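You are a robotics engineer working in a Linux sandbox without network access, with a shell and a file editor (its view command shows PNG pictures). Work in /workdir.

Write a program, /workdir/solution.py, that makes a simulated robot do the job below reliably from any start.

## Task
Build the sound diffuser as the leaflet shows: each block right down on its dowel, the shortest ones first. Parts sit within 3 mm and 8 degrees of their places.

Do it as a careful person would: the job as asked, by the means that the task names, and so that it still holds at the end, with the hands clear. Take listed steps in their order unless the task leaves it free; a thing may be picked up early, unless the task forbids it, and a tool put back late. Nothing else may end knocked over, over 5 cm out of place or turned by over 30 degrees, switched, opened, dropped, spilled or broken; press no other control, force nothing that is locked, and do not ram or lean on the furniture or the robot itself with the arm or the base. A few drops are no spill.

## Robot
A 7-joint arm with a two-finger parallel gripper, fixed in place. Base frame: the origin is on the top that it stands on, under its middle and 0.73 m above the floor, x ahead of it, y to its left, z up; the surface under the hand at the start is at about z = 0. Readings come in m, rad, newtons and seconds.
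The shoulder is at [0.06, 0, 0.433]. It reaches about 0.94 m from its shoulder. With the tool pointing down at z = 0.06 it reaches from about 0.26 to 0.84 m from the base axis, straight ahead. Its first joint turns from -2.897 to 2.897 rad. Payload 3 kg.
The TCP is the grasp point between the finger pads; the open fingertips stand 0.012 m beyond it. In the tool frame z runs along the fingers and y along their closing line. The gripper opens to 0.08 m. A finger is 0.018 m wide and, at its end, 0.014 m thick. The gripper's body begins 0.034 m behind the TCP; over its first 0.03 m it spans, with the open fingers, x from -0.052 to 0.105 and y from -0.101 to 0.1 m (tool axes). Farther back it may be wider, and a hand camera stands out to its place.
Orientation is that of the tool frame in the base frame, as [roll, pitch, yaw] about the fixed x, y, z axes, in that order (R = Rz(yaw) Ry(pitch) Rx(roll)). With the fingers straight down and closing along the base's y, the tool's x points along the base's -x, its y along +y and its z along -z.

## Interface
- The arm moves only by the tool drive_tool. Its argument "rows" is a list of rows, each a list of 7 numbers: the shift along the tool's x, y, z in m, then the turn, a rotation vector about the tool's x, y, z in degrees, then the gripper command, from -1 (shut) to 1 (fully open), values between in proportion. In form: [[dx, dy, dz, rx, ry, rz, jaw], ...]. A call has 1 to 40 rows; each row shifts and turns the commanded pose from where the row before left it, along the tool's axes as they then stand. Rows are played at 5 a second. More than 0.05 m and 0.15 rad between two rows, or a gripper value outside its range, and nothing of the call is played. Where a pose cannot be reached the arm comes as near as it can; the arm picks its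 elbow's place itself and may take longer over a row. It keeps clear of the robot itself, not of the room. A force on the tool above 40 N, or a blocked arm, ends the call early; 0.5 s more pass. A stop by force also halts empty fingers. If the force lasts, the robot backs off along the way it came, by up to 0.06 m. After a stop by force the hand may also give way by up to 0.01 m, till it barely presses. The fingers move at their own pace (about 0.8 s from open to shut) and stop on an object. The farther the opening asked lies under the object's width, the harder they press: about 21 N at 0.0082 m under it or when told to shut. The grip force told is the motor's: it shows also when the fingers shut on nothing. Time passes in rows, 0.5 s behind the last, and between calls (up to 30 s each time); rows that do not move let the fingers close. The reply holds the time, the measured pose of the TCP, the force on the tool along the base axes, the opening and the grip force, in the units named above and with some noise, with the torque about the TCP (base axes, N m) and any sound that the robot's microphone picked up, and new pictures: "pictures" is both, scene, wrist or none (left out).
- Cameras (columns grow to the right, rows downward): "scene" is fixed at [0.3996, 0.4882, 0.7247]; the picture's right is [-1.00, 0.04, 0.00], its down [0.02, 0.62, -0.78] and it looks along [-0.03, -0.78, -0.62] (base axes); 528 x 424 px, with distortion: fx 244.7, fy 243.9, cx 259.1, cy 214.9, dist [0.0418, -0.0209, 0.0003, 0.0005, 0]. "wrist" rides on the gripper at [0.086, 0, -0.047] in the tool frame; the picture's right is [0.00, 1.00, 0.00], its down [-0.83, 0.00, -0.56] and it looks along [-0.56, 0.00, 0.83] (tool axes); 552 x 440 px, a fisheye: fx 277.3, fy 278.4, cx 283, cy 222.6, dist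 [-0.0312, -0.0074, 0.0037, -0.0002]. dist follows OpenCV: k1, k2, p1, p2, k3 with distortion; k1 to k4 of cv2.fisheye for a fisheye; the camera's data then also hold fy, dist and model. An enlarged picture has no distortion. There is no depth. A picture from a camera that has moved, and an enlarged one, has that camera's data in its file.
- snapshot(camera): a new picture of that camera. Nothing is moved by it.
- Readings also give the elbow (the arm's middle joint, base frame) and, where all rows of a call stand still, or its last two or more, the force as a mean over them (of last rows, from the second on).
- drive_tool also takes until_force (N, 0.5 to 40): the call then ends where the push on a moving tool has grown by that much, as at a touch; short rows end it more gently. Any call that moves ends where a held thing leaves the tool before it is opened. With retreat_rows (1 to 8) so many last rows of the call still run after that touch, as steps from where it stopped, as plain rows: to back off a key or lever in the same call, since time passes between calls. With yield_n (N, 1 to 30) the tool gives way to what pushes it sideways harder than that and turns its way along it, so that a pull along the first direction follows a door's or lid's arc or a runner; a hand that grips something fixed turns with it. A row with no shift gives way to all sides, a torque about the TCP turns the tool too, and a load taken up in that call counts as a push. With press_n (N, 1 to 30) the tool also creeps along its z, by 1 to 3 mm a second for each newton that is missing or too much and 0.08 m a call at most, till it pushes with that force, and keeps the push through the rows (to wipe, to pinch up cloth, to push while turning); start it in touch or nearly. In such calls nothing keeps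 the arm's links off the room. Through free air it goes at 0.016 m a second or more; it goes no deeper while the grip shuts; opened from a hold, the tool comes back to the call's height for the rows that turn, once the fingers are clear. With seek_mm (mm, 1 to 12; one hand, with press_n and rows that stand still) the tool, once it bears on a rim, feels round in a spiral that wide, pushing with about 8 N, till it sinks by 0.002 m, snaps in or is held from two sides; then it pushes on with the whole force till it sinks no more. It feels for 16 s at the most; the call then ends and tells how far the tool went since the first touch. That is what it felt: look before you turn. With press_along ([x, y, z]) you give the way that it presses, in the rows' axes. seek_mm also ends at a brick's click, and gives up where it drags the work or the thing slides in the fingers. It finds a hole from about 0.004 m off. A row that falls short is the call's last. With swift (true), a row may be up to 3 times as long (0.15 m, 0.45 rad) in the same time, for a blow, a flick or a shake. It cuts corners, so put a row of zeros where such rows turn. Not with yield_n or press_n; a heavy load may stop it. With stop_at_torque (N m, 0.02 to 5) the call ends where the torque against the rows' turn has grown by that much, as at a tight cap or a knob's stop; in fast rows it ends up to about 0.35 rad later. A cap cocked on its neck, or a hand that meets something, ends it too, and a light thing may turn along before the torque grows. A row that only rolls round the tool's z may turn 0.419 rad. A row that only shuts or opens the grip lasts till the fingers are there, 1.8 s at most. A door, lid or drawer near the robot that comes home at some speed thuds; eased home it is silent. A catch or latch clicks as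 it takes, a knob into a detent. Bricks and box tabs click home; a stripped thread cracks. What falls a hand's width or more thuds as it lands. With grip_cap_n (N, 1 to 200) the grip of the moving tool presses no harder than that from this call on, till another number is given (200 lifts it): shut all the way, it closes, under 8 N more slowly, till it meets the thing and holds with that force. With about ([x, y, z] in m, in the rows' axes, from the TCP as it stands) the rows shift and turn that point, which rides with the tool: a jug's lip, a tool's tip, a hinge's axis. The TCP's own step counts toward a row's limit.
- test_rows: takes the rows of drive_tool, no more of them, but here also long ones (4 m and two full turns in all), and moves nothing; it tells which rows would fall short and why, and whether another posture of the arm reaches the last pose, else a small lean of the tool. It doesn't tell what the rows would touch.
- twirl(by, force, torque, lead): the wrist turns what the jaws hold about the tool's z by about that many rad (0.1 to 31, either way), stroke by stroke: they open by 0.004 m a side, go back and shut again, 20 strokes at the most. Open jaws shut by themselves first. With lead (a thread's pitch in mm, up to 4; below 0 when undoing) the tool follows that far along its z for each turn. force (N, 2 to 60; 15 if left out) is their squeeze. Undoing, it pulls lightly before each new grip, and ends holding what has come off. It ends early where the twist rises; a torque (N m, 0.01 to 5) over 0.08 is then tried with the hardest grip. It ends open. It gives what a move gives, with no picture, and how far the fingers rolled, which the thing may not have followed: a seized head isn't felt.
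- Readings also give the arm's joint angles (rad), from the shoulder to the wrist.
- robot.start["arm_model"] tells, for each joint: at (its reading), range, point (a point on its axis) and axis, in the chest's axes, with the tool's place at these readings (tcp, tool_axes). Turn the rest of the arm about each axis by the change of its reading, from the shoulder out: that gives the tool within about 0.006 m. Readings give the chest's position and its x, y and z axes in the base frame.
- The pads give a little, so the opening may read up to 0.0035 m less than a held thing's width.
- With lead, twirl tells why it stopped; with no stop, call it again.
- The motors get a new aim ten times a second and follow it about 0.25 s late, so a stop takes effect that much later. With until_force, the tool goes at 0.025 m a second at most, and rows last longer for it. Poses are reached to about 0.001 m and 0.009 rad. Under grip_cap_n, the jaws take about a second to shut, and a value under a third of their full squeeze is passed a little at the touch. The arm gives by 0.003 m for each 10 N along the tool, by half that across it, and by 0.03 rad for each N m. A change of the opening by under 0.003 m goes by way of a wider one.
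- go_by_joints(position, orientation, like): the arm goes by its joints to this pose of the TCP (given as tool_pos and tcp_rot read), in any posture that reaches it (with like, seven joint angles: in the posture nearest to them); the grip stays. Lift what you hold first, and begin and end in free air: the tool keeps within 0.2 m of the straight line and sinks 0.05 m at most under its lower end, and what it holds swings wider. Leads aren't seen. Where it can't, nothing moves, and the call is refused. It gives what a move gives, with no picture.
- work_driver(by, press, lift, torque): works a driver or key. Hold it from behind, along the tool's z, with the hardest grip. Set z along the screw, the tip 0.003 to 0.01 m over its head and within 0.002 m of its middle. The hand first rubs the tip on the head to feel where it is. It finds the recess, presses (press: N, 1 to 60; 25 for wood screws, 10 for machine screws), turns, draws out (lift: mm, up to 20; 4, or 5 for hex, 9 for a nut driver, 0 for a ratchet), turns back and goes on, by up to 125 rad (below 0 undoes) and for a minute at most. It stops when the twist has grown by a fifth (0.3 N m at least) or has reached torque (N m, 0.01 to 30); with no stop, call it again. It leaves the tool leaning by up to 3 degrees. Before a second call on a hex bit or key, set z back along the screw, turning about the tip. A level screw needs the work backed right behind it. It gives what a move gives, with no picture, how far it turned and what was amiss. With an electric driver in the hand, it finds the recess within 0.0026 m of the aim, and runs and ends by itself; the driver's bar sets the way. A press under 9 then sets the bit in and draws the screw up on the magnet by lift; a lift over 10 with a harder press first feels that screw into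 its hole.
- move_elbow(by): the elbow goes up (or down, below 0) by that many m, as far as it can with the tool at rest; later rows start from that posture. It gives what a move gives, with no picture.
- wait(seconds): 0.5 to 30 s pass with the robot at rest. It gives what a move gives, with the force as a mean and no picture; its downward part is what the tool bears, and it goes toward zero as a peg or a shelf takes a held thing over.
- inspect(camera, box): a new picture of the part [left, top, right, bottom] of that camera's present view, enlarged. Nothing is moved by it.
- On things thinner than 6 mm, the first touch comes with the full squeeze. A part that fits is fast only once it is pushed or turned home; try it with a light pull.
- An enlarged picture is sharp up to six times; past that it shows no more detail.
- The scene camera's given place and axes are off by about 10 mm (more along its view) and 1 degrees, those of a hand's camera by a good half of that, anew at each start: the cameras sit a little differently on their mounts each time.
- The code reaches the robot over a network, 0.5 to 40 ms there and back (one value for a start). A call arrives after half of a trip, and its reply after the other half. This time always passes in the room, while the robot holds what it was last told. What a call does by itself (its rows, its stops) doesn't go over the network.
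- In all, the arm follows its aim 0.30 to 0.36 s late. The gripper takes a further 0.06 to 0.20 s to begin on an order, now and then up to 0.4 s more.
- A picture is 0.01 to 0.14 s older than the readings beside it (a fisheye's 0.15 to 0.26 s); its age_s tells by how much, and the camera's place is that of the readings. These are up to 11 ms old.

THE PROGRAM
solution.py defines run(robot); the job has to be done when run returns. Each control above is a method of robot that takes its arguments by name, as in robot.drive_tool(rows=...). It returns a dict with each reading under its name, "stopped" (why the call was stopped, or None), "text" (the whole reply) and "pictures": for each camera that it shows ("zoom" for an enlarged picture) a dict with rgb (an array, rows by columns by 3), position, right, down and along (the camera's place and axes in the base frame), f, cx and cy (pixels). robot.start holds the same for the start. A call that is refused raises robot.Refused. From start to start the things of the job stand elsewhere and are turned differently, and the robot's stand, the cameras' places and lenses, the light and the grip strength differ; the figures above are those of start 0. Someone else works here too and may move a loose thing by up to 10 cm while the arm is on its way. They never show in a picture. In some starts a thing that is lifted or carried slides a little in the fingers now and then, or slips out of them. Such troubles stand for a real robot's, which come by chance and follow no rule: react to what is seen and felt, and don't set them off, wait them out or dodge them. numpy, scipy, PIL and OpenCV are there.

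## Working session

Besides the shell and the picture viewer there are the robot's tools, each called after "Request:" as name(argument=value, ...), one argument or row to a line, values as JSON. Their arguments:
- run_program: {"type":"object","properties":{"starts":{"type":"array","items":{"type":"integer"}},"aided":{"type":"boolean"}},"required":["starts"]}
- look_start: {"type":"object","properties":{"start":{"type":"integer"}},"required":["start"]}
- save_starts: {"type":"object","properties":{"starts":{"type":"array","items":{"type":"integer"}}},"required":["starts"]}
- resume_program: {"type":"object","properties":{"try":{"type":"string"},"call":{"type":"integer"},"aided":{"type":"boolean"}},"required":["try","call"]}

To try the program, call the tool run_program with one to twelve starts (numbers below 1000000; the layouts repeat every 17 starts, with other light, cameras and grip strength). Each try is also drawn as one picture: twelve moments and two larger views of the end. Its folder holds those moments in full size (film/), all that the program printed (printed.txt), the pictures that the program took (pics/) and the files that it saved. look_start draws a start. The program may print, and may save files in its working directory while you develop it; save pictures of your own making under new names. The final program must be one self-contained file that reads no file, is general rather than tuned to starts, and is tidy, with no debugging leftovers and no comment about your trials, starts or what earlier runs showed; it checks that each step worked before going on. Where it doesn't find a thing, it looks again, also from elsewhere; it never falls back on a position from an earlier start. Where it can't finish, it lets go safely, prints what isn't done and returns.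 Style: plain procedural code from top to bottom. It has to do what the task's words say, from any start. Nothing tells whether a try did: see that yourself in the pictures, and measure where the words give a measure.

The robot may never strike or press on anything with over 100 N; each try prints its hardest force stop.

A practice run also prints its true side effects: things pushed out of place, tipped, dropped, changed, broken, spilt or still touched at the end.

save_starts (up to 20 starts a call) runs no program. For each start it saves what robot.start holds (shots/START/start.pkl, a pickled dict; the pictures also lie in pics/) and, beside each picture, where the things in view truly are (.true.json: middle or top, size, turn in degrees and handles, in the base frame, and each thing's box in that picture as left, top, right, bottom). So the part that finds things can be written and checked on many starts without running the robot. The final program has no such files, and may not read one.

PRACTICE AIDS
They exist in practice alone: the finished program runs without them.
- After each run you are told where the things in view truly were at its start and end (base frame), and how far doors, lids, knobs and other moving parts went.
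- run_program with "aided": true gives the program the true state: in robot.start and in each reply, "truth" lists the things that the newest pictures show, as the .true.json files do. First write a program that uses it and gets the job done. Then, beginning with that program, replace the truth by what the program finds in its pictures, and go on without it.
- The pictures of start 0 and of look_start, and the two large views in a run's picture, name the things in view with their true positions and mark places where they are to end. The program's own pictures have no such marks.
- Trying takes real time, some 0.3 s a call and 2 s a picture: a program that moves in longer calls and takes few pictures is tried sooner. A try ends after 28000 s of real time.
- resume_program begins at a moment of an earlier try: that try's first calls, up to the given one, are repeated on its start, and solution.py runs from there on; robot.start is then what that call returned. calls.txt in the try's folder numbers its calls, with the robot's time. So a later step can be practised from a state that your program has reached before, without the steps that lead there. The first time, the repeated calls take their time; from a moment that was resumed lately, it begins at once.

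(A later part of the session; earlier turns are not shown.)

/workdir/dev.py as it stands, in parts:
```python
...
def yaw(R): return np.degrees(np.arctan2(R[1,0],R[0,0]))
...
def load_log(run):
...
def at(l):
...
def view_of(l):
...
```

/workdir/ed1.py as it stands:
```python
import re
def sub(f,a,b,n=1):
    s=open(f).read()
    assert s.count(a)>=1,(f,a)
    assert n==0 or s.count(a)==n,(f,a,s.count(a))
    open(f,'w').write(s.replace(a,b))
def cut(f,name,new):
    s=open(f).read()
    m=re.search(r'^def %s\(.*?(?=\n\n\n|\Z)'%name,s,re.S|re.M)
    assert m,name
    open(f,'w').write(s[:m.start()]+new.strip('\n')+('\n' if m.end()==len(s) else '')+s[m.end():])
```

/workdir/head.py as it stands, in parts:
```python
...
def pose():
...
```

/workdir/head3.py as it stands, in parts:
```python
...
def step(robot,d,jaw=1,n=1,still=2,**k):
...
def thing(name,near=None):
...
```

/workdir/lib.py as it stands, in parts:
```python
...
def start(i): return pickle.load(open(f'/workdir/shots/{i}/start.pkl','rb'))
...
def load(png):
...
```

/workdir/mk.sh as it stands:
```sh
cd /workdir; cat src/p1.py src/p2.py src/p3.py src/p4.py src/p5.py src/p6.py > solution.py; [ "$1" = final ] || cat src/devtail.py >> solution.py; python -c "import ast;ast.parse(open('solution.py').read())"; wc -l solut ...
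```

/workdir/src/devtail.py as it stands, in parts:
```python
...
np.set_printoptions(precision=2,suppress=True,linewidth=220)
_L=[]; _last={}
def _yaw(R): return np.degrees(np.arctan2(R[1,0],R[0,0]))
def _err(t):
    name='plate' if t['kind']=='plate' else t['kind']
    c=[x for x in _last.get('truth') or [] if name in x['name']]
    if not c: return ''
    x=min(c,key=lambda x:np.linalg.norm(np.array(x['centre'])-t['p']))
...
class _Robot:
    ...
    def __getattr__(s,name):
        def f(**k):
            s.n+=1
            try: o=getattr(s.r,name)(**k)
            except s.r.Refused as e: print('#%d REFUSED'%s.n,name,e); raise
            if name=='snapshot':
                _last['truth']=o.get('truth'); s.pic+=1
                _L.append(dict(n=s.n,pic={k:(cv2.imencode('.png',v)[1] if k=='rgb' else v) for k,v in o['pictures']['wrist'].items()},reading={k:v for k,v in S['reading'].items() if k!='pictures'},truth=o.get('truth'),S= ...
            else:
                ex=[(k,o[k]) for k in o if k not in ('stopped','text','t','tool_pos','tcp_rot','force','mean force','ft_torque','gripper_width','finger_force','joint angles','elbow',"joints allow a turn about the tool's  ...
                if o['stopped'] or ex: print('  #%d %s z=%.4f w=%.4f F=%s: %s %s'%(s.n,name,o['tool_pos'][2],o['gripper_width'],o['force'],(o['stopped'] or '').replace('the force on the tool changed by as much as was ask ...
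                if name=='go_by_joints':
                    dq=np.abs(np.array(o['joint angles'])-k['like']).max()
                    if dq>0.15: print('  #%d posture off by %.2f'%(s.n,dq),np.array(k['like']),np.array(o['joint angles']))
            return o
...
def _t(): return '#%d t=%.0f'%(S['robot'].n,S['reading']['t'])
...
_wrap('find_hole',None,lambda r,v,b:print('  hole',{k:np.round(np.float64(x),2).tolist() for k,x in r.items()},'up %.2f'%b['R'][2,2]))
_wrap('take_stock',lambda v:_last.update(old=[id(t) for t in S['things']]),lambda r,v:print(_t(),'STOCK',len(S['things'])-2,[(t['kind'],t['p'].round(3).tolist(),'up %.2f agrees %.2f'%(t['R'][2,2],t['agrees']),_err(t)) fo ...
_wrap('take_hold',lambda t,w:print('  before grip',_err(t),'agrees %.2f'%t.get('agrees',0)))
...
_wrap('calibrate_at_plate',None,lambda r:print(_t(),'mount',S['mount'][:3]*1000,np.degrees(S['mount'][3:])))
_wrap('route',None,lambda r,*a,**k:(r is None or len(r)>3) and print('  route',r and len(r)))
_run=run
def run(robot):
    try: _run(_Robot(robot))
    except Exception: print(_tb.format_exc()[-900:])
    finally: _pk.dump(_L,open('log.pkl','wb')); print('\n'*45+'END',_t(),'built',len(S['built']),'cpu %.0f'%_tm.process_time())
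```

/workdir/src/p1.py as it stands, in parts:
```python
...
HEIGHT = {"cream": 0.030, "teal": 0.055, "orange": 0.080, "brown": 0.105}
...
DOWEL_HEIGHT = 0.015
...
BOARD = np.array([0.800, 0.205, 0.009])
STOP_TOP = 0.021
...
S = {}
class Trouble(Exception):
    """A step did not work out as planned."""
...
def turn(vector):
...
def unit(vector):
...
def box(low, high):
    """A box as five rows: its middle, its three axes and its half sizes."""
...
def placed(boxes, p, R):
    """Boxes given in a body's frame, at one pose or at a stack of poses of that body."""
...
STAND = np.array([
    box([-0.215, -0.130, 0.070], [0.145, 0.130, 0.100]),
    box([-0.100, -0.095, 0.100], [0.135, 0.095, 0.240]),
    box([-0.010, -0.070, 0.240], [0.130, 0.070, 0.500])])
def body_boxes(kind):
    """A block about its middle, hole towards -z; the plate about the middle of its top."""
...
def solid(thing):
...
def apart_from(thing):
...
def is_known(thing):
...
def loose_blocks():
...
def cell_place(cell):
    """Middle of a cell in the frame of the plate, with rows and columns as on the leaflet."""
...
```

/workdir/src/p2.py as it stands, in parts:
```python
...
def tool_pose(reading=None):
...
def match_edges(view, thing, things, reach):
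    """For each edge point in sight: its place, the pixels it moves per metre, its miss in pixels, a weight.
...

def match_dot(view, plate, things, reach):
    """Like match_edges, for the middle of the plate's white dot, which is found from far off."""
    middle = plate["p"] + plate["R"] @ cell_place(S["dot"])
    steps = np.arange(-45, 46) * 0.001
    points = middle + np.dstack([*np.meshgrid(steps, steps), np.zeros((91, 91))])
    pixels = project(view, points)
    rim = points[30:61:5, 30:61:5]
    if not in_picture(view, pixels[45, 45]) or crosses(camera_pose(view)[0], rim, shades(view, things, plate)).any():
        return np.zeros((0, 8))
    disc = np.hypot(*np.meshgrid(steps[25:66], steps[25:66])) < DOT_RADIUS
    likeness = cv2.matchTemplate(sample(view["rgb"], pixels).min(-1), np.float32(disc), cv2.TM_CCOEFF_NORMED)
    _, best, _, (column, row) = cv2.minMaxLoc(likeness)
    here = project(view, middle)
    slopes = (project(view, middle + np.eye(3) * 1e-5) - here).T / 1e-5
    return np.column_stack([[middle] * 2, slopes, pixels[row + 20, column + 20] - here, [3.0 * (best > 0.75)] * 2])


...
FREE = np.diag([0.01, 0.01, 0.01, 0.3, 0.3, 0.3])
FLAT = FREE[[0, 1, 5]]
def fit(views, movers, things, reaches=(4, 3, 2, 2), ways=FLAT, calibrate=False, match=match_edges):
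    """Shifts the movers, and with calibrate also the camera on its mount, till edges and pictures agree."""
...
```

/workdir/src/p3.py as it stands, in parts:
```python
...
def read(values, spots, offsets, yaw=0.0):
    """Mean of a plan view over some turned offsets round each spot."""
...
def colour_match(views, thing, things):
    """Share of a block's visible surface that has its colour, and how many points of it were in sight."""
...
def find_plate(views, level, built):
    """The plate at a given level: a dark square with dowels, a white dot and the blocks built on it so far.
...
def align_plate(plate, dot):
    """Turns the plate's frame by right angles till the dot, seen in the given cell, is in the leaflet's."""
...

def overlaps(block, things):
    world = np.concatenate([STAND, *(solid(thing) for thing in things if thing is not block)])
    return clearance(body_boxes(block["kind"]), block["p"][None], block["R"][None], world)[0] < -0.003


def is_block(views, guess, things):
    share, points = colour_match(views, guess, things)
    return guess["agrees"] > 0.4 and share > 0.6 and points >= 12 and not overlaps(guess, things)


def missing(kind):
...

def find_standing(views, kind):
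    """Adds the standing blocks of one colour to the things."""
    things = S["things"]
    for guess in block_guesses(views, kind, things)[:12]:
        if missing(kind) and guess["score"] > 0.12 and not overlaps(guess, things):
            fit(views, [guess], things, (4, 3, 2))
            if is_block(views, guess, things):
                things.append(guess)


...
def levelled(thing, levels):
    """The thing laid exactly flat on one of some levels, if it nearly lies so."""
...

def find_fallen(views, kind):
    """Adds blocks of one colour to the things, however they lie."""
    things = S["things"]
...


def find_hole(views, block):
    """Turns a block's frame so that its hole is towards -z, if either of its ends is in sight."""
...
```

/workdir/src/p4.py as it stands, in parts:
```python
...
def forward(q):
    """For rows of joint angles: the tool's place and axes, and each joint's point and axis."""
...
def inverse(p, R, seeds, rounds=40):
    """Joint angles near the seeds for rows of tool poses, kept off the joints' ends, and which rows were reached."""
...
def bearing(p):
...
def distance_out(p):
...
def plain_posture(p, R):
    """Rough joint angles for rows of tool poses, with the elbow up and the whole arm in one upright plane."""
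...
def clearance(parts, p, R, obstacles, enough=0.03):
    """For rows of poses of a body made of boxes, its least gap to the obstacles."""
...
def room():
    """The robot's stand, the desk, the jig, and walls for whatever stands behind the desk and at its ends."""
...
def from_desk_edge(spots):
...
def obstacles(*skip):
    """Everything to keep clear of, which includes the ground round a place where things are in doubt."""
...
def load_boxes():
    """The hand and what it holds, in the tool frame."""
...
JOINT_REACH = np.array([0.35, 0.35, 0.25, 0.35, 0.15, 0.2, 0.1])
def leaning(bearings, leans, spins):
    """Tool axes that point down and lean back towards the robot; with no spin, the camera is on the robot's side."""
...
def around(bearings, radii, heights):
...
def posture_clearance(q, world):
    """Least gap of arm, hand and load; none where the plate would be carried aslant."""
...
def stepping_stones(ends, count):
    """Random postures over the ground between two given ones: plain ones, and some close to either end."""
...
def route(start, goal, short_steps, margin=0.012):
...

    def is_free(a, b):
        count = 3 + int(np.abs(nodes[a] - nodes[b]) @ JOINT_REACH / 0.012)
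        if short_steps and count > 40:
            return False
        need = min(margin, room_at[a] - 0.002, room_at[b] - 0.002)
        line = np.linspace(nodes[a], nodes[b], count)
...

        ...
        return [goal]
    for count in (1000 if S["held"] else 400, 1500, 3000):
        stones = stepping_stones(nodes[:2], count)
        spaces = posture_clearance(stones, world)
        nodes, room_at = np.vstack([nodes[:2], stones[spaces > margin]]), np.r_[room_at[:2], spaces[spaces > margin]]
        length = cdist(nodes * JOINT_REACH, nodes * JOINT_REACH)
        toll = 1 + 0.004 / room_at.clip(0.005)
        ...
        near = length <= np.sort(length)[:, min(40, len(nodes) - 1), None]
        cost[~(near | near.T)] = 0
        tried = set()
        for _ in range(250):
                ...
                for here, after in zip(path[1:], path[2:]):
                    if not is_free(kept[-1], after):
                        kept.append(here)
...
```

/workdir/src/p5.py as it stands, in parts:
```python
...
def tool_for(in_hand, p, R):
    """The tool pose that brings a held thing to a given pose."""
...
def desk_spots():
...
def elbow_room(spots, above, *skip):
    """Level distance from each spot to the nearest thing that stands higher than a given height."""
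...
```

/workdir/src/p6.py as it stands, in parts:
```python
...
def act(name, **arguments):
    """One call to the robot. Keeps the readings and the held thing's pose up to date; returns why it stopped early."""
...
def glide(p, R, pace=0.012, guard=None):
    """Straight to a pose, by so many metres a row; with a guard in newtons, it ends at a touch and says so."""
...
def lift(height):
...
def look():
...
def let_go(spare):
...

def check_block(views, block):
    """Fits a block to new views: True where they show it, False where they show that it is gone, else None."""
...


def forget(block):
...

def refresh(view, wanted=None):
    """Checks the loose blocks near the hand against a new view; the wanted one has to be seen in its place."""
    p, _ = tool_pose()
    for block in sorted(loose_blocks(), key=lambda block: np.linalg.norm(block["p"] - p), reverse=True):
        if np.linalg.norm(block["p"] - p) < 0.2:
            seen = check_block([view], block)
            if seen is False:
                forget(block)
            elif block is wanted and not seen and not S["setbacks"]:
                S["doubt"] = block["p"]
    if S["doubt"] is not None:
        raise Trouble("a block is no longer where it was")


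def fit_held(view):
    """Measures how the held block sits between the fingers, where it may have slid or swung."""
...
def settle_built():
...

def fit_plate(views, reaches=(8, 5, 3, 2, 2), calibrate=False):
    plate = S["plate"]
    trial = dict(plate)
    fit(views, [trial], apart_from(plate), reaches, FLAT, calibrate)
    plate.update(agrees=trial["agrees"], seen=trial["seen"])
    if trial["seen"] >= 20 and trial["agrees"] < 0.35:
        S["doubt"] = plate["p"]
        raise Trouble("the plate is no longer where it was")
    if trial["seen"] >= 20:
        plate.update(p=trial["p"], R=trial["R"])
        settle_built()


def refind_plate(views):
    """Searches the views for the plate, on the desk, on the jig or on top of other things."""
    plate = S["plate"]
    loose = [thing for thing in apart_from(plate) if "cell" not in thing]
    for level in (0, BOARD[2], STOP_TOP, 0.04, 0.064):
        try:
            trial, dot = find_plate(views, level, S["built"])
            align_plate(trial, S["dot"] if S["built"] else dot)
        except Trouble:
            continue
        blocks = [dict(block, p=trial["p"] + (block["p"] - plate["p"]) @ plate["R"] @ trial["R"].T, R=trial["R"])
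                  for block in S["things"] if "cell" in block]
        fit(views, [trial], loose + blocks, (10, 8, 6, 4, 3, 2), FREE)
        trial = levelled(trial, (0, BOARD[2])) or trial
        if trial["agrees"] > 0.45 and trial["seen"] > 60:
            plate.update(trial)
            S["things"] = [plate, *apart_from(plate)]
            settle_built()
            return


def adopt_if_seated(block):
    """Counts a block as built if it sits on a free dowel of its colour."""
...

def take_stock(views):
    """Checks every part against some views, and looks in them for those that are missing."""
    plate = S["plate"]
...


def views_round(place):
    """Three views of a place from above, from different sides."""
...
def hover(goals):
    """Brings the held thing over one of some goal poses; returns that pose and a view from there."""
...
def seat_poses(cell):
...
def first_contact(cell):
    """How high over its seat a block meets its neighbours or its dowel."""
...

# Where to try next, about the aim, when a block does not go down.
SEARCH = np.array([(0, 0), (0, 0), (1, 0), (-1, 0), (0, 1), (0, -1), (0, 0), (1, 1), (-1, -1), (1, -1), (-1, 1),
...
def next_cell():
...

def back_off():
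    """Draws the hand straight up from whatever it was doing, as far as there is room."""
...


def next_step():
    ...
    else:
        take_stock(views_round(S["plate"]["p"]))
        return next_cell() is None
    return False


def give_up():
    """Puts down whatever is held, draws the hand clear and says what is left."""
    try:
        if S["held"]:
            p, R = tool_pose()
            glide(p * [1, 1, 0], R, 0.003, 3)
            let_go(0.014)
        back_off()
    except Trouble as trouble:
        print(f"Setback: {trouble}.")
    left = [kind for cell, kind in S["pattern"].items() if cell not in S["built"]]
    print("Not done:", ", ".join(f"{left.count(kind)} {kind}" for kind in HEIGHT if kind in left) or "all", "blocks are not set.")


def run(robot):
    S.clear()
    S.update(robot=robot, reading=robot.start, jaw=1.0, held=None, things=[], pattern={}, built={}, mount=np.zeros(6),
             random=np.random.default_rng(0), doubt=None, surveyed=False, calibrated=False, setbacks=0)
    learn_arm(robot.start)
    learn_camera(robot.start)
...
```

```bash
cd /workdir && cat > t37.py <<'E'
PARTS=['p1','p2','p3','p4','p5','p6']
exec(open('dev.py').read())
L=load_log('018_start4')
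for a,b in ((428,457),(471,478)):
  if a in L:
    qa,qb=np.array(L[a]['reading']['joint angles']),np.array(L[b]['reading']['joint angles']); at(L[b])
    w=obstacles(S['held']); ends=np.array([qa,qb]); print(qa,qb,posture_clearance(ends,w),forward(ends)[0])
    st=stepping_stones(ends,3000); c=posture_clearance(st,w); st=st[c>0.012]; p=forward(st)[0]
    print(np.histogram(np.degrees(bearing(p)),np.arange(-140,70,10))[0])
    k=(np.abs(np.degrees(bearing(p))+45)<10); print(np.c_[distance_out(p[k]),p[k,2],st[k]][:12])
E
python t37.py
```

```text
[-2.23  0.28  0.    2.86  0.04 -0.    0.09] [ 2.3   0.32 -1.4   2.94  1.15  0.35  0.57] [0.03 0.03] [[-0.15 -0.26  0.12]
 [ 0.3   0.16  0.17]]
[169 206  91  60  42  44  48  29  11   8  11  16  48  56  69  70 117 156  67   0]
[[ 0.25  0.14 -0.7   0.07 -0.    2.98 -0.    0.38 -0.13]
 [ 0.21  0.32 -0.94 -0.72  0.    2.99  0.    1.22  0.41]
 [ 0.29  0.2  -0.65 -0.15  0.    2.98 -0.    0.48  0.41]
 [ 0.24  0.25 -0.66 -0.33  0.    2.93 -0.    0.95  0.21]
 [ 0.27  0.26 -0.61 -0.34  0.    2.89  0.    0.92  0.16]
 [ 0.33  0.28 -0.76 -0.36  0.    2.91 -0.    0.63  0.29]
 [ 0.25  0.13 -0.93  0.16 -0.    3.    0.    0.22 -0.46]
 [ 0.22  0.28 -0.62 -0.57  0.    3.   -0.    1.08  0.17]
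 [ 0.31  0.32 -0.74 -0.61 -0.    2.95  0.    0.8   0.02]
 [ 0.25  0.16 -0.9  -0.   -0.    3.   -0.    0.41 -0.37]
 [ 0.32  0.21 -0.95 -0.14 -0.    2.97  0.    0.31 -0.17]
 [ 0.21  0.24 -0.62 -0.36 -0.    2.98 -0.    1.02 -0.22]]
[ 1.89  0.41 -0.94  2.85  1.44  0.32  0.32] [-1.71  0.31 -0.    2.55  0.01  0.29 -2.47] [0.03 0.03] [[ 0.3   0.16  0.14]
 [-0.   -0.45  0.16]]
[  0   0  20 222 247  56  29  20  10   4   6  10  24  32  79  80 103 105  69   0]
[[ 0.28  0.16 -0.89  0.    0.    2.99 -0.    0.29 -2.9 ]
 [ 0.22  0.15 -0.91  0.05 -0.    2.95  0.    0.61 -1.01]
 [ 0.23  0.27 -0.68 -0.46  0.    2.97  0.    1.02 -1.06]
 [ 0.2   0.32 -0.69 -0.61  0.    2.93  0.    1.35 -1.8 ]
 [ 0.21  0.22 -0.71 -0.29 -0.    2.99 -0.    0.91 -1.98]
 [ 0.26  0.26 -0.76 -0.39  0.    2.95  0.    0.86 -2.34]
 [ 0.28  0.14 -0.65  0.14  0.    2.93 -0.    0.26  0.06]
 [ 0.19  0.33 -0.79 -0.72 -0.    2.96 -0.    1.37 -0.12]
 [ 0.29  0.33 -0.66 -0.71 -0.    3.    0.    0.85 -1.34]
 [ 0.2   0.18 -0.8  -0.09  0.    2.99 -0.    0.74 -0.03]
 [ 0.28  0.32 -0.67 -0.59 -0.    2.91 -0.    1.01 -1.5 ]]
```

```bash
cd /workdir && cat > e.py <<'E'
exec(open('ed1.py').read())
cut('src/p4.py','stepping_stones','''
def stepping_stones(ends, count, world, margin):
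    """Random free postures, spread evenly over the ground between two given ones: plain, or part way to either end."""
    random = S["random"].uniform
    p, R, _, _ = forward(ends)
    which = np.arange(count) % 2
    turns = random(bearing(p).min() - 0.25, bearing(p).max() + 0.25, count)
    places = around(turns, random(0.19, distance_out(p).max() + 0.06, count),
                    p[:, 2].min() + random(0, 1, count) ** 1.5 * (max(p[:, 2].max(), 0.28) + 0.05 - p[:, 2].min()))
    spins = random(ends[:, 6].min() - 0.8, ends[:, 6].max() + 0.8, count)
    axes = leaning(turns, random(0, 0.55, count), spins)
    level = random(0, 1, count) < (1 if S["held"] and S["held"]["kind"] == "plate" else 0.3)
    axes[level] = (turn(np.outer(turns - bearing(p)[which] - spins + ends[which, 6], Z)) @ R[which])[level]
    near = np.arange(count) % 9 == 0
    places[near] = (p[which] + random([-0.05, -0.05, 0], [0.05, 0.05, 0.12], (count, 3)))[near]
    axes[near] = (turn(random(-1, 1, (count, 3)) * [0.15, 0.15, 0.6]) @ R[which])[near]
    free = clearance(load_boxes(), places, axes, world, margin) >= margin
    seeds = plain_posture(places, axes)
    seeds[near] += ((ends[which] - seeds) * random(0.3, 1, (count, 1)))[near]
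    q, reached = inverse(places[free], axes[free], seeds[free], 15)
    good = reached & (np.abs(q - seeds[free])[:, [2, 4]].sum(1) < 0.8)
    q, sectors = q[good], np.where(near, which - 99, turns // 0.15)[free][good]
    q = np.concatenate([ends, *(q[sectors == sector][:count // 150] for sector in np.unique(sectors))])
    return q[(posture_clearance(q, world) > margin) | (np.arange(len(q)) < 2)]
''')
sub('src/p4.py','''    for count in (1000 if S["held"] else 400, 1500, 3000):
        stones = stepping_stones(nodes[:2], count)
        spaces = posture_clearance(stones, world)
        nodes, room_at = np.vstack([nodes[:2], stones[spaces > margin]]), np.r_[room_at[:2], spaces[spaces > margin]]
''','''    for count in (4500 if S["held"] else 2000, 6000, 12000):
        nodes = stepping_stones(nodes[:2], count, world, margin)
        room_at = posture_clearance(nodes, world)
''')
sub('src/p4.py','''        cost[~(near | near.T)] = 0
''','''        near[:2] = length[:2] <= np.sort(length[:2])[:, min(120, len(nodes) - 1), None]
        cost[~(near | near.T)] = 0
''')
sub('src/p4.py','count > 40:','count > 60:')
E
python e.py; python t36.py 018_start4 680
```

```text
38 44 None ['3 z0.28 w0.2 0.9s', '3 z0.28 w0.3 0.3s', '3 z0.28 w0.0 0.3s']
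44 57 plate ['4 z0.15 w0.7 0.9s', '2 z0.12 w0.5 0.5s', '3 z0.14 w0.6 0.6s']
91 96 None ['2 z0.10 w1.5 0.2s', '2 z0.11 w1.2 0.2s', '2 z0.09 w1.4 0.2s']
114 126 cream ['3 z0.12 w1.8 0.6s', '1 z0.10 w0.0 0.5s', '3 z0.15 w2.0 1.4s']
138 146 teal ['2 z0.11 w0.0 0.6s', '2 z0.13 w0.0 0.7s', '2 z0.12 w0.3 1.2s']
206 214 teal ['2 z0.12 w0.0 0.4s', '2 z0.12 w0.1 0.5s', '2 z0.12 w0.0 0.5s']
227 233 None ['4 z0.18 w0.0 0.3s', '3 z0.16 w0.4 0.6s', '5 z0.16 w0.4 0.3s']
233 246 orange ['7 z0.23 w0.0 1.6s', '8 z0.21 w0.0 1.9s', '6 z0.22 w0.3 0.9s']
282 288 None ['3 z0.21 w0.0 0.3s', '3 z0.20 w0.0 0.7s', '5 z0.31 w0.0 0.3s']
325 338 orange ['6 z0.20 w0.3 1.6s', '4 z0.22 w0.2 1.6s', '4 z0.20 w0.1 1.9s']
352 358 None ['3 z0.17 w0.0 0.3s', '3 z0.15 w0.0 0.3s', '4 z0.18 w0.1 0.3s']
358 367 orange ['3 z0.19 w0.0 1.4s', '4 z0.19 w0.0 1.0s', '3 z0.19 w0.1 0.9s']
398 405 None ['2 z0.15 w0.0 0.2s', '2 z0.18 w0.0 0.2s', '4 z0.15 w0.0 0.2s']
428 457 orange ['3 z0.17 w0.0 0.7s', '4 z0.17 w0.0 0.8s', '7 z0.19 w2.0 2.2s']
471 478 None ['4 z0.16 w1.2 0.3s', '3 z0.19 w0.0 0.4s', '6 z0.29 w1.5 0.3s']
478 491 brown ['6 z0.22 w0.0 2.1s', '6 z0.24 w0.0 2.2s', '6 z0.25 w0.2 2.0s']
511 517 None ['3 z0.19 w0.0 0.4s', '4 z0.19 w0.0 0.5s', '5 z0.19 w0.0 0.5s']
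517 527 brown ['3 z0.23 w0.0 1.0s', '5 z0.23 w0.0 0.7s', '4 z0.22 w0.0 1.3s']
558 564 None ['3 z0.17 w0.0 0.3s', '2 z0.16 w0.0 0.3s', '5 z0.27 w0.0 0.3s']
564 575 brown ['6 z0.25 w0.0 0.6s', '6 z0.25 w0.0 1.2s', '5 z0.25 w0.0 1.1s']
575 582 brown ['3 z0.25 w0.3 1.4s', '3 z0.25 w0.3 0.6s', '2 z0.25 w0.1 0.5s']
588 593 None ['3 z0.17 w0.0 0.3s', '2 z0.16 w0.0 0.3s', '3 z0.20 w0.0 0.4s']
593 603 brown ['3 z0.22 w0.1 1.1s', '3 z0.22 w0.0 0.7s', '3 z0.22 w0.0 0.7s']
603 610 brown ['2 z0.22 w0.1 0.6s', '2 z0.22 w0.0 0.5s', '2 z0.22 w0.0 0.4s']
632 672 brown ['4 z0.15 w0.0 1.0s', '3 z0.13 w0.0 1.5s', '3 z0.14 w0.0 0.6s']
```

```bash
cd /workdir && cat > e.py <<'E'
exec(open('ed1.py').read())
# routes: short cuts need more room than the graph's own edges
sub('src/p4.py','''    def is_free(a, b):''','''    def is_free(a, b, wanted=margin):''')
sub('src/p4.py','''need = min(margin, room_at[a] - 0.002''','''need = min(wanted, room_at[a] - 0.002''')
sub('src/p4.py','''if not is_free(kept[-1], after):''','''if not is_free(kept[-1], after, 1.5 * margin):''')
sub('src/p2.py','''def match_dot(''','''def built_on(plate):
    """The built blocks, where they would be with the plate in a given pose."""
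    return [{"kind": kind, "p": plate["p"] + plate["R"] @ (cell_place(cell) + Z * HEIGHT[kind] / 2), "R": plate["R"]}
            for cell, kind in S["built"].items()]


def match_work(view, plate, things, reach):
    """Like match_edges, for the plate and the blocks built on it as one body."""
    parts = [plate, *built_on(plate)]
    things = [thing for thing in things if thing["kind"] != "plate" and "cell" not in thing] + parts
    return np.concatenate([match_edges(view, part, things, reach) for part in parts])


def match_dot(''')
E
python e.py; cat > t38.py <<'E'
PARTS=['p1','p2','p3','p4','p5','p6']
exec(open('dev.py').read())
for run in ('018_start4','018_start1'):
  D=pickle.load(open(f'runs/{run}/ds.pkl','rb')); rows=[]
  for d in D:
    S.clear(); S.update(copy.deepcopy(d['S'])); S['reading']=d['reading']
    if not S['calibrated'] or not S['held'] or not d['ok']: continue
    v=view_of(d); pl=S['plate']
    if np.linalg.norm(tool_pose()[0][:2]-pl['p'][:2])>0.12: continue
    r=[d['n'],len(S['built'])]
    for m,re in ((match_edges,(8,5,3,2,2)),(match_work,(8,5,3,2,2)),(match_work,(5,3,2,2))):
        t=dict(pl,p=pl['p']+[0.001,-0.001,0]); fit([v],[t],apart_from(pl),re,FLAT,False,m); r+=[*(t['p'][:2]*1000-[302,244]),yaw(t['R'])+44,t['agrees'],t['seen']]
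    rows.append(r)
  print(np.array(rows)[:24])
E
python t38.py
```

```text
[[ 84.     0.     1.88   1.93  -0.8    0.88 145.     1.88   1.93  -0.8    0.88 145.     1.88   1.93  -0.8    0.88 145.  ]
 [103.     1.     1.94   2.22  -0.59   0.85 151.     1.97   2.18  -0.65   0.83 187.     1.97   2.18  -0.65   0.83 187.  ]
 [126.     2.     2.32   3.01  -0.86   0.74 146.     2.34   3.01  -0.88   0.73 178.     2.34   3.01  -0.88   0.73 178.  ]
 [146.     3.     2.08   2.85  -0.75   0.94 121.     1.83   2.76  -0.76   0.86 213.     1.83   2.76  -0.76   0.86 213.  ]
 [165.     4.     2.05   2.93  -0.98   0.78 135.     1.92   3.03  -0.88   0.77 247.     1.92   3.03  -0.88   0.77 247.  ]
 [184.     5.     2.11   2.87  -1.11   0.96 104.     1.89   2.75  -1.06   0.84 256.     1.89   2.75  -1.06   0.84 256.  ]
 [191.     5.     1.15   2.44  -1.03   0.78  14.     1.42   2.6   -1.     0.44 145.     1.42   2.59  -0.99   0.44 145.  ]
 [214.     6.     1.46   2.11  -1.12   0.95 126.     1.53   1.99  -1.18   0.91 179.     1.53   1.99  -1.18   0.91 179.  ]
 [221.     6.     1.86   1.68  -1.12   0.98 117.     1.9    1.62  -1.15   0.9  149.     1.9    1.62  -1.15   0.9  149.  ]
 [246.     7.     1.82   1.27  -0.61   0.73 124.     1.78   1.07  -0.57   0.73 319.     1.79   1.07  -0.57   0.73 319.  ]
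 [253.     7.     1.59   1.62  -0.64   0.7   97.     1.52   1.32  -0.65   0.76 259.     1.53   1.32  -0.65   0.77 259.  ]
 [275.     7.     1.44   1.18  -0.79   0.69  95.     1.21   1.04  -0.71   0.73 262.     1.21   1.03  -0.71   0.73 262.  ]
 [338.     8.     1.68   1.11  -0.53   0.87 103.     1.34   1.53  -0.31   0.82 275.     1.33   1.54  -0.3    0.81 275.  ]
 [345.     8.     1.53   1.11  -0.43   0.99 109.     1.36   1.25  -0.35   0.88 251.     1.36   1.25  -0.35   0.88 251.  ]
 [367.     9.     1.1    1.22   0.2    0.63  91.     1.68   1.01  -0.46   0.72 274.     1.67   1.01  -0.46   0.72 274.  ]
 [374.     9.     1.29   0.85   1.11   0.63  80.     2.69   0.36  -0.33   0.78 229.     2.69   0.36  -0.33   0.78 229.  ]
 [391.     9.     0.58  -0.23  -0.04   0.73  80.     0.21   0.2    0.3    0.73 239.     0.21   0.2    0.3    0.73 239.  ]
 [457.    10.    -0.07   0.09   0.41   0.88  91.     0.17   0.3    0.36   0.76 330.     0.17   0.3    0.37   0.76 330.  ]
 [464.    10.     0.19   0.09   0.28   0.96  57.     0.21   0.32   0.34   0.68 257.     0.21   0.32   0.34   0.68 257.  ]
 [491.    11.    -0.25   0.6    0.35   0.57  73.     0.07   0.31   0.34   0.76 298.     0.07   0.31   0.34   0.76 298.  ]
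 [498.    11.    -0.57   0.15   0.56   0.54  61.    -0.16  -0.26   0.51   0.7  210.    -0.16  -0.26   0.51   0.7  210.  ]
 [527.    12.    -0.42   0.11   0.65   0.77  77.    -0.49   0.43   0.79   0.76 387.    -0.49   0.44   0.79   0.76 387.  ]
 [534.    12.    -0.64   0.25   0.65   0.8   63.    -0.64   0.42   0.75   0.72 350.    -0.64   0.43   0.76   0.72 350.  ]
 [552.    12.    -0.8    0.49   0.77   0.81  62.    -0.76   0.76   0.82   0.63 340.    -0.76   0.76   0.82   0.63 340.  ]]
[[ 84.     0.    -0.36  -0.72  -0.65   0.87 152.    -0.36  -0.72  -0.65   0.87 152.    -0.36  -0.72  -0.65   0.87 152.  ]
 [ 89.     0.    -0.84  -0.77  -0.95   0.82 153.    -0.84  -0.77  -0.95   0.82 153.    -0.84  -0.77  -0.95   0.82 153.  ]
 [108.     1.    -0.27  -1.01  -0.73   0.89 150.    -0.25  -1.01  -0.72   0.87 185.    -0.25  -1.01  -0.71   0.87 185.  ]
 [131.     2.    -0.68  -1.07  -0.79   0.86 143.    -0.69  -1.05  -0.76   0.83 175.    -0.69  -1.05  -0.77   0.83 175.  ]
 [151.     3.    -0.62  -0.63  -0.82   0.98  99.    -0.64  -0.5   -0.82   0.8  192.    -0.63  -0.49  -0.82   0.8  192.  ]
 [158.     3.    -0.76  -0.34  -0.91   0.92  77.    -0.87  -0.26  -0.95   0.66 169.    -0.87  -0.26  -0.95   0.65 169.  ]
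 [192.     4.    -0.86  -0.66  -0.82   0.81 133.    -1.02  -0.56  -0.78   0.79 242.    -1.02  -0.56  -0.78   0.78 242.  ]
 [211.     5.    -0.91  -0.81  -0.79   0.72 118.    -0.93  -0.8   -0.81   0.74 194.    -0.92  -0.8   -0.81   0.74 194.  ]
 [231.     6.     0.16  -0.78  -0.61   0.91 117.     0.24  -0.84  -0.67   0.92 154.     0.25  -0.84  -0.67   0.92 154.  ]
 [259.     7.    -0.33  -0.41  -0.54   0.76  85.    -0.46  -0.43  -0.58   0.77 280.    -0.46  -0.43  -0.58   0.77 280.  ]
 [309.     8.    -0.29  -0.97  -0.59   0.83 104.    -0.19  -0.93  -0.63   0.78 300.    -0.19  -0.93  -0.63   0.78 300.  ]]
```

```bash
cd /workdir && cat > e.py <<'E'
exec(open('ed1.py').read())
f='src/p6.py'
cut(f,'check_block','''
def verdict(views, block, least=15):
    """True where the views show a block in its place, False where they show that it is not there, else None."""
    trial = dict(block)
    fit(views, [trial], apart_from(block), (3, 2), FLAT * 0.1)
    if trial["seen"] < least or 0.27 < trial["agrees"] < 0.42:
        return None
    return trial["agrees"] >= 0.42


def refit(views, block):
    """Fits a block to close views of it; says whether they show it."""
    trial = dict(block)
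    fit(views, [trial], apart_from(block), (8, 5, 3, 2))
    found = trial["seen"] >= 15 and trial["agrees"] > 0.5 and colour_match(views, trial, apart_from(block))[0] > 0.6
    if found:
        block.update(trial)
    return found
''')
cut(f,'refresh','''
def refresh(view, wanted=None):
    """Checks the loose blocks near the hand against a new view; the wanted one has to be seen in its place."""
    p, _ = tool_pose()
    for block in sorted(loose_blocks(), key=lambda block: np.linalg.norm(block["p"] - p), reverse=True):
        if np.linalg.norm(block["p"] - p) < 0.2 and not (block is wanted and refit([view], block)):
            seen = verdict([view], block)
            if seen is False:
                forget(block)
            elif block is wanted and not seen and not S["setbacks"]:
                S["doubt"] = block["p"]
    if S["doubt"] is not None:
        raise Trouble("a block is no longer where it was")
''')
cut(f,'fit_plate','''
def fit_plate(views, reaches=(8, 5, 3, 2, 2), calibrate=False):
    """Measures the plate anew, with the blocks built on it, in close views."""
    plate = S["plate"]
    trial = dict(plate)
    fit(views, [trial], S["things"], reaches, FLAT if levelled(plate, (0, BOARD[2])) else FREE, calibrate, match_work)
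    if trial["seen"] >= 20 and trial["agrees"] < 0.3:
        S["doubt"] = plate["p"]
        raise Trouble("the plate is no longer where it was")
    if trial["seen"] >= 20:
        plate.update(trial)
        settle_built()
''')
cut(f,'refind_plate','''
def refind_plate(views):
    """Searches the views for the plate, on the desk, on the jig or on top of other things."""
    plate, trials = S["plate"], []
    for level in (0, BOARD[2], STOP_TOP, 0.04, 0.064):
        try:
            trial, dot = find_plate(views, level, S["built"])
            align_plate(trial, S["dot"] if S["built"] else dot)
        except Trouble:
            continue
        fit(views, [trial], S["things"], (10, 8, 6, 4, 3, 2), FREE, False, match_work)
        trials.append(trial)
    best = max(trials, key=lambda trial: trial["agrees"] * (trial["seen"] > 60), default=None)
    if best and best["agrees"] > 0.45 and best["seen"] > 60:
        plate.update(levelled(best, (0, BOARD[2])) or best)
        S["things"] = [plate, *apart_from(plate)]
        settle_built()
''')
cut(f,'take_stock','''
def find_missing(views):
    """Looks for the blocks that are unaccounted for: on their dowels, standing, or fallen."""
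    for cell, kind in S["pattern"].items():
        if missing(kind) and cell not in S["built"] and is_known(S["plate"]):
            guess = dict(zip(("p", "R"), seat_poses(cell)[0]), kind=kind)
            fit(views, [guess], S["things"], (3, 2), FLAT * 0.1)
            if is_block(views, guess, S["things"], 0.5):
                S["things"].append(guess)
    for search in (find_standing, find_fallen):
        for kind in sorted(HEIGHT, key=HEIGHT.get, reverse=True):
            if missing(kind):
                search(views, kind, 0.55)


def take_stock(views, place):
    """Checks the parts against some views of a place, and looks in them for those that are missing."""
    plate = S["plate"]
    near = [thing for thing in S["things"] if np.linalg.norm((thing["p"] - place)[:2]) < 0.22]
    try:
        if any(thing is plate for thing in near):
            fit_plate(views)
    except Trouble:
        S["things"] = apart_from(plate)
    if not is_known(plate):
        refind_plate(views)
    find_missing(views)
    gone = [block for block in near if block["kind"] in HEIGHT and "cell" not in block
            and not refit(views, block) and verdict(views, block) is False]
    for block in gone:
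        forget(block)
    if gone:
        find_missing(views)
    for block in loose_blocks():
        if "hole unseen" in block:
            find_hole(views, block)
        adopt_if_seated(block)
    settle_built()
''')
sub(f,'            take_stock(views)\n','            take_stock(views, target)\n')
cut(f,'seat','''
def lower_into_place(p, R, entry):
    """Lowers the hand to a pose, slowly where the block enters the gap and meets its dowel; says whether it got there."""
    for height, pace in ((entry + 0.005, 0.005), (entry - 0.004, 0.001), (DOWEL_HEIGHT + 0.003, 0.0025), (-0.004, 0.001)):
        if tool_pose()[0][2] - p[2] > height + 0.001 and glide(p + Z * height, R, pace, 3):
            break
    for _ in range(2):
        if 0.002 < tool_pose()[0][2] - p[2] < entry + 0.004:
            act("drive_tool", rows=[[0, 0, 0, 0, 0, 0, S["jaw"]]] * 5, press_n=10, seek_mm=3, press_along=(-Z @ R).tolist())
    return tool_pose()[0][2] - p[2] < 0.003


def seat(cell):
    """Sets the held block on its dowel, lets go, and looks whether it sits there."""
    block, entry = S["held"], first_contact(cell)
    quarter, view = hover(seat_poses(cell))
    for shift in SEARCH:
        fit_plate([view])
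        p, R = tool_for(block["in hand"], *seat_poses(cell)[quarter])
        if lower_into_place(p + S["plate"]["R"][:, :2] @ shift, R, entry):
            break
        lift(max(p[2] + entry + 0.012 - tool_pose()[0][2], 0.005))
        view = look()
        fit_held(view)
    else:
        raise Trouble(f"the {block['kind']} block would not go on to its dowel")
    let_go(0.005)
    lift(0.045)
    block["p"], block["R"] = seat_poses(cell)[0]
    views = [look()]
    if refit(views, block) or verdict(views, block) is not False:
        adopt_if_seated(block)
    if cell not in S["built"]:
        forget(block)
        raise Trouble(f"the {block['kind']} block does not sit on its dowel")
    settle_built()
''')
s=open(f).read()
i=s.index('# Where to try next'); j=s.index('def lower_into_place')
s=s[:i]+'''# Where to aim, about the dowel, at one try after another.
SEARCH = np.array([(0, 0), (0, 0), (1, 0), (-1, 0), (0, 1), (0, -1)]) * 0.0015


'''+s[j:]
open(f,'w').write(s)
sub(f,'''        take_stock(views_round(S["plate"]["p"]))
        return next_cell() is None
''','''        return is_complete()
''')
sub(f,'''def back_off():''','''def is_complete():
    """Looks the finished work over from three sides."""
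    views = views_round(S["plate"]["p"])
    fit_plate(views)
    for block in [thing for thing in S["things"] if "cell" in thing]:
        if verdict(views, block, 30) is False and not refit(views, dict(block)):
            forget(block)
    return next_cell() is None


def back_off():''')
cut(f,'give_up','''
def give_up():
    """Lowers whatever is held on to the nearest free part of the desk, draws the hand clear and says what is left."""
    try:
        back_off()
        if S["held"]:
            spots, (p, R) = desk_spots(), tool_pose()
            free = (from_desk_edge(spots) > 0.06) & (elbow_room(spots, 0.015, S["held"]) > 0.07)
            spot = spots[(np.linalg.norm(spots - p, axis=1) - free).argmin()]
            glide(spot + Z * p[2], R, 0.005, 5)
            if from_desk_edge(tool_pose()[0]) > 0 and glide(tool_pose()[0] * [1, 1, 0], R, 0.003, 3):
                let_go(0.014)
                back_off()
    except Trouble as trouble:
        print(f"Setback: {trouble}.")
    left = [kind for cell, kind in S["pattern"].items() if cell not in S["built"]]
    counts = ", ".join(f"{left.count(kind)} {kind}" for kind in HEIGHT if kind in left)
    print(f"Not done: {counts or 'the'} blocks are not known to sit on their dowels.")
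''')
sub(f,'        find_standing(views, kind)\n','        find_standing(views, kind, 0.4)\n')
f='src/p3.py'
cut(f,'is_block','''
def is_block(views, guess, things, enough):
    """Whether a guess agrees with the edges and colours seen, rests on something and is in no other thing's place."""
    share, points = colour_match(views, guess, things)
    return guess["agrees"] > enough and share > 0.6 and points >= 12 and -0.003 < least_gap(guess, things) < 0.004
''')
cut(f,'overlaps','''
def least_gap(block, things):
    """A block's gap to the nearest thing, or to the desk, the jig or the robot's stand."""
    ground = placed([box([*S["desk"][0], -0.2], [*S["desk"][1], 0]), box(BOARD * [-0.5, -0.5, 0], BOARD * [0.5, 0.5, 1])], *S["jig"])
    pose = body_boxes(block["kind"]), block["p"][None], block["R"][None]
    solids = np.concatenate([STAND, *(solid(thing) for thing in things if thing is not block)])
    return min(clearance(*pose, solids)[0], max(clearance(*pose, ground)[0], 0))
''')
sub(f,'def find_standing(views, kind):','def find_standing(views, kind, enough):')
sub(f,'def find_fallen(views, kind):','def find_fallen(views, kind, enough):')
sub(f,'and not overlaps(guess, things):\n            fit','and least_gap(guess, things) > -0.003:\n            fit')
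sub(f,'if is_block(views, guess, things):','if is_block(views, guess, things, enough):',2)
E
python e.py; grep -n overlaps src/*.py; cat tsurvey.py | head -30; python - <<'E'
import pickle
d=pickle.load(open('/workdir/runs/017_start8/short.pkl','rb')); print(type(d),len(d)); print([l['n'] for l in d] if isinstance(d,list) else d.keys())
E
```

```text
PARTS=['p1','p2','p3','p4','p5','p6']
exec(open('dev.py').read())
import sys
def one(name,first,views,tr):
    S.clear(); S.update(held=None,things=[],pattern={},built={},mount=np.zeros(6),random=np.random.default_rng(0),doubt=None,surveyed=False,setbacks=0)
    S['camera']=first['camera']; S['reading']=first['reading']
    vs=views()
    globals().update(first_sweep=lambda:vs[:7],board_views=lambda:vs[7:])
    t=time.time()
    try: first_survey()
    except Trouble as e: print(name,'TROUBLE',e); return
    err=[min(np.linalg.norm(np.array(x['centre'])-b['p']) for x in tr if b['kind'] in x['name'])*1000 for b in S['things'][2:]]
    print(name,len(err),'max err %.1f'%max(err),'agrees %.2f'%min(b['agrees'] for b in S['things']),''.join(S['pattern'].get(c,'.')[0] for c in np.ndindex(4,4)),S['desk'].round(2).tolist(),'%.0fs'%(time.time()-t),flush=True)
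for a in sys.argv[1:]:
    if a.startswith('010'):
        s=int(a[9:]); d=pickle.load(open(f'runs/{a}/survey.pkl','rb')); learn_camera(d[0])
        tr=[t for x in d for t in x['truth']]
        one(a,dict(camera=S['camera'],reading=d[0]),lambda:survey_data(s)[0],tr)
    else:
        L=load_log(a); ls=[L[n] for n in sorted(L)[:12]]; del L
        one(a,dict(camera=ls[0]['S']['camera'],reading=ls[0]['reading']),lambda:[view_of(l) for l in ls],[t for l in ls for t in l['truth']])
<class 'dict'> 45
dict_keys([4, 7, 10, 13, 16, 19, 22, 25, 28, 31, 34, 37, 43, 56, 63, 66, 69, 72, 76, 83, 90, 95, 102, 107, 114, 118, 131, 134, 138, 144, 156, 164, 171, 179, 186, 194, 201, 209, 216, 224, 231, 239, 246, 254, 261])
```

```bash
cd /workdir && cat > e.py <<'E'
exec(open('ed1.py').read())
f='src/p3.py'
cut(f,'least_gap','''
def least_gap(block, things):
    """A block's gap to the nearest thing, or to the desk, the jig or the robot's stand."""
    pose = body_boxes(block["kind"]), block["p"][None], block["R"][None]
    solids = np.concatenate([STAND, *(solid(thing) for thing in things if thing is not block)])
    return min(clearance(*pose, solids)[0], max(clearance(*pose, room())[0], 0 if from_desk_edge(block["p"]) > 0 else 1))
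''')
E
python e.py; cat > t39.py <<'E'
PARTS=['p1','p2','p3','p4','p5','p6']
exec(open('dev.py').read())
def err(t,truth):
    c=[x for x in truth if t['kind'] in x['name']]
    if not c: return ''
    x=min(c,key=lambda x:np.linalg.norm(np.array(x['centre'])-t['p']))
    return 'err %s tilt %s'%(np.round((t['p']-x['centre'])*1000,1),x.get('tilt'))
def test(L,lim=8):
  ns=sorted(L); i=0; done=0
  while i<len(ns)-2 and done<lim:
    tri=[L[n] for n in ns[i:i+3]]
    if tri[0]['S']['surveyed'] and all(l['S']['doubt'] is not None and len(l['S']['things'])==len(tri[0]['S']['things']) for l in tri):
        at(tri[2]); vs=[view_of(l) for l in tri]; truth=[t for l in tri for t in l['truth']]
        old=[id(t) for t in S['things']]; keep=list(S['things']); n0=len(old); t=time.time()
        place=np.mean([v['place']+v['axes'][2]*0.24 for v in vs],0)
        take_stock(vs,place)
        print(ns[i],place,n0,'->',len(S['things']),'%.0fs'%(time.time()-t),[(t['kind'],t['p'].round(3).tolist(),'up %.2f ag %.2f'%(t['R'][2,2],t['agrees']),err(t,truth)) for t in S['things'] if id(t) not in old],'dropped',[(t['kind'],err(t,truth)) for t in keep if not is_known(t)],flush=True)
        i+=3; done+=1
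    else: i+=1
if __name__=='__main__':
  test(pickle.load(open('runs/017_start8/short.pkl','rb')))
  for r in ('018_start7','018_start1'): print(r); test(load_log(r))
E
python t39.py; python tsurvey.py 010_start1 010_start8 010_start13 018_start4 018_start7
```

```text
131 [ 0.2  -0.12  0.05] 16 -> 17 2s [('cream', [0.263, -0.137, 0.028], 'up 0.00 ag 0.84', 'err [-0.   0.4 -0. ] tilt 90')] dropped []
018_start7
53 [ 0.14 -0.2   0.07] 16 -> 17 3s [('plate', [0.172, -0.189, 0.039], 'up 1.00 ag 0.71', 'err [ 0.5 -0.2  0.8] tilt 0')] dropped []
69 [ 0.17 -0.19  0.07] 17 -> 17 0s [] dropped []
018_start1
279 [ 0.04 -0.38  0.06] 16 -> 17 1s [('brown', [0.047, -0.393, 0.062], 'up 1.00 ag 0.73', 'err [-0.2 -0.3 -0.5] tilt 0')] dropped []
288 [ 0.05 -0.38  0.07] 16 -> 17 1s [('brown', [0.047, -0.393, 0.062], 'up 1.00 ag 0.73', 'err [-0.2 -0.2 -0.5] tilt 0')] dropped []
327 [ 0.06 -0.38  0.06] 16 -> 17 0s [('brown', [0.047, -0.393, 0.062], 'up 1.00 ag 0.77', 'err [-0.1  0.1 -0.5] tilt 0')] dropped []
341 [ 0.03 -0.4   0.08] 16 -> 17 1s [('brown', [0.047, -0.393, 0.062], 'up 1.00 ag 0.76', 'err [-0.1 -0.2 -0.5] tilt 0')] dropped []
355 [ 0.04 -0.38  0.07] 16 -> 17 1s [('brown', [0.047, -0.393, 0.062], 'up 1.00 ag 0.72', 'err [-0.4 -0.  -0.5] tilt 0')] dropped []
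369 [ 0.04 -0.4   0.07] 16 -> 17 1s [('brown', [0.047, -0.393, 0.062], 'up 1.00 ag 0.78', 'err [-0.3 -0.  -0.5] tilt 0')] dropped []
383 [-0.05 -0.3   0.07] 16 -> 17 0s [('orange', [-0.05, -0.297, 0.049], 'up 1.00 ag 0.81', 'err [-0.5  0.   0. ] tilt 0')] dropped []
397 [ 0.05 -0.39  0.08] 16 -> 17 0s [('brown', [0.047, -0.393, 0.062], 'up 1.00 ag 0.77', 'err [-0.1  0.1 -0.5] tilt 0')] dropped []
010_start1 15 max err 1.6 agrees 0.56 btoccobtoctbtb.o [[-0.6, -0.35], [0.59, 0.22]] 8s
010_start8 15 max err 1.5 agrees 0.62 btoccobtoctbtb.o [[-0.6, -0.35], [0.6, 0.22]] 6s
010_start13 15 max err 1.8 agrees 0.51 btoccobtoctbtb.o [[-0.6, -0.35], [0.59, 0.22]] 7s
018_start4 15 max err 0.8 agrees 0.54 btoccobtoctbtb.o [[-0.6, -0.35], [0.59, 0.22]] 9s
018_start7 15 max err 0.8 agrees 0.54 btoccobtoctbtb.o [[-0.6, -0.35], [0.59, 0.22]] 8s
```

```bash
cd /workdir && cat > e.py <<'E'
exec(open('ed1.py').read())
f='src/devtail.py'
sub(f,"_L=[]; _last={}\n","""_L=[]; _last={}
import json as _js, builtins as _bi
_cfg=_js.load(open('/workdir/cfg.json')); _out=open('dev.txt','w')
def print(*a): _bi.print(*a,file=_out,flush=True)
class _Stop(Exception): pass
""")
sub(f,"            s.n+=1\n","            s.n+=1\n            if S['reading']['t']>_cfg['cap'] or S['setbacks']>_cfg['setbacks']: raise _Stop()\n")
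sub(f,"print('#%d REFUSED'%s.n,name,e); raise","print('#%d REFUSED'%s.n,name,e,np.array(S['reading']['joint angles']),np.array(k.get('like',[]))); raise")
sub(f,"                if name=='go_by_joints':","                if 'seek_mm' in k: print('  #%d SEEK z=%.4f'%(s.n,o['tool_pos'][2]),o['force'],'t=%.1f'%(o['t']-S['reading']['t']),'moved',(np.array(o['tool_pos'])-S['reading']['tool_pos'])*1000)\n                if name=='go_by_joints':")
sub(f,"if dq>0.15:","if dq>0.4:")
sub(f,"_L.append(dict(","if len(_L)<135: _L.append(dict(")
sub(f,"lambda v:_last.update(old=","lambda v,p:_last.update(old=")
sub(f,"lambda r,v:print(_t(),'STOCK'","lambda r,v,p:print(_t(),'STOCK'")
sub(f,"(r is None or len(r)>3)","(r is None or len(r)>7)")
sub(f,"_run=run\n","""_lower=lower_into_place
def lower_into_place(p,R,entry):
    e=_rnd.normal(0,1,3)*[1,1,0]; e=unit(e)*_cfg['aim']
    r=_lower(p+e,R,entry); print('  lowered',r,'above %.1f entry %.0f'%(1000*(tool_pose()[0][2]-p[2]),entry*1000),'off',(tool_pose()[0]-p)[:2]*1000); return r
_swing=swing
def swing(q):
    h=S['held']
    if h and h.get('lot') is not h['in hand'][1] and h['kind'] in _cfg['drop'] and 'fell' not in h:
        h['lot']=h['in hand'][1]
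        if _rnd.uniform()<_cfg['drop'][h['kind']] and _last.get('drops',0)<_cfg['drops']: h['when']=_rnd.uniform(0,0.6) 
    if h and 'when' in h:
        now=np.array(S['reading']['joint angles']); span=np.abs(q-now)@JOINT_REACH
        if h['when']<span or np.linalg.norm((forward(q[None])[0][0]-S['plate']['p'])[:2])<0.09 and h['kind']!='plate':
            way=now+(q-now)*min(h.pop('when')/span,1) ; h['fell']=1; _last['drops']=_last.get('drops',0)+1
            a=now+(way-now)*0.6; _swing(a)
            p,R,_,_=forward(way[None]); here,axes=tool_pose(); step=np.clip((p[0]-here)@axes/5,-.025,.025)
            S['robot'].drive_tool(rows=[[*step.tolist(),0,0,0,1.0]]*4+[[0,0,0,0,0,0,1.0]]*2)
            print(_t(),'STAGED DROP',h['kind'],h['p'].round(3).tolist())
            act('drive_tool',rows=[[0,0,0,0,0,0,-1.0]]*6)
        else: h['when']-=span
    _swing(q)
_run=run
""")
sub(f,"    try: _run(_Robot(robot))\n","    global _rnd; _rnd=np.random.default_rng(int(abs(sum(robot.start['joint angles']))*1e4)+_cfg.get('seed',0))\n    try: _run(_Robot(robot))\n    except _Stop: print('CAPPED')\n")
sub(f,"print('\\n'*45+'END',_t(),'built',len(S['built']),'cpu %.0f'%_tm.process_time())","print('END',_t()); _bi.print('END',_t(),'built',len(S['built']),'cpu %.0f'%_tm.process_time())")
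E
python e.py; echo '{"cap":1700,"setbacks":5,"aim":0.0,"drop":{},"drops":0}' > cfg.json; sh mk.sh
```

```text
1973 solution.py
```

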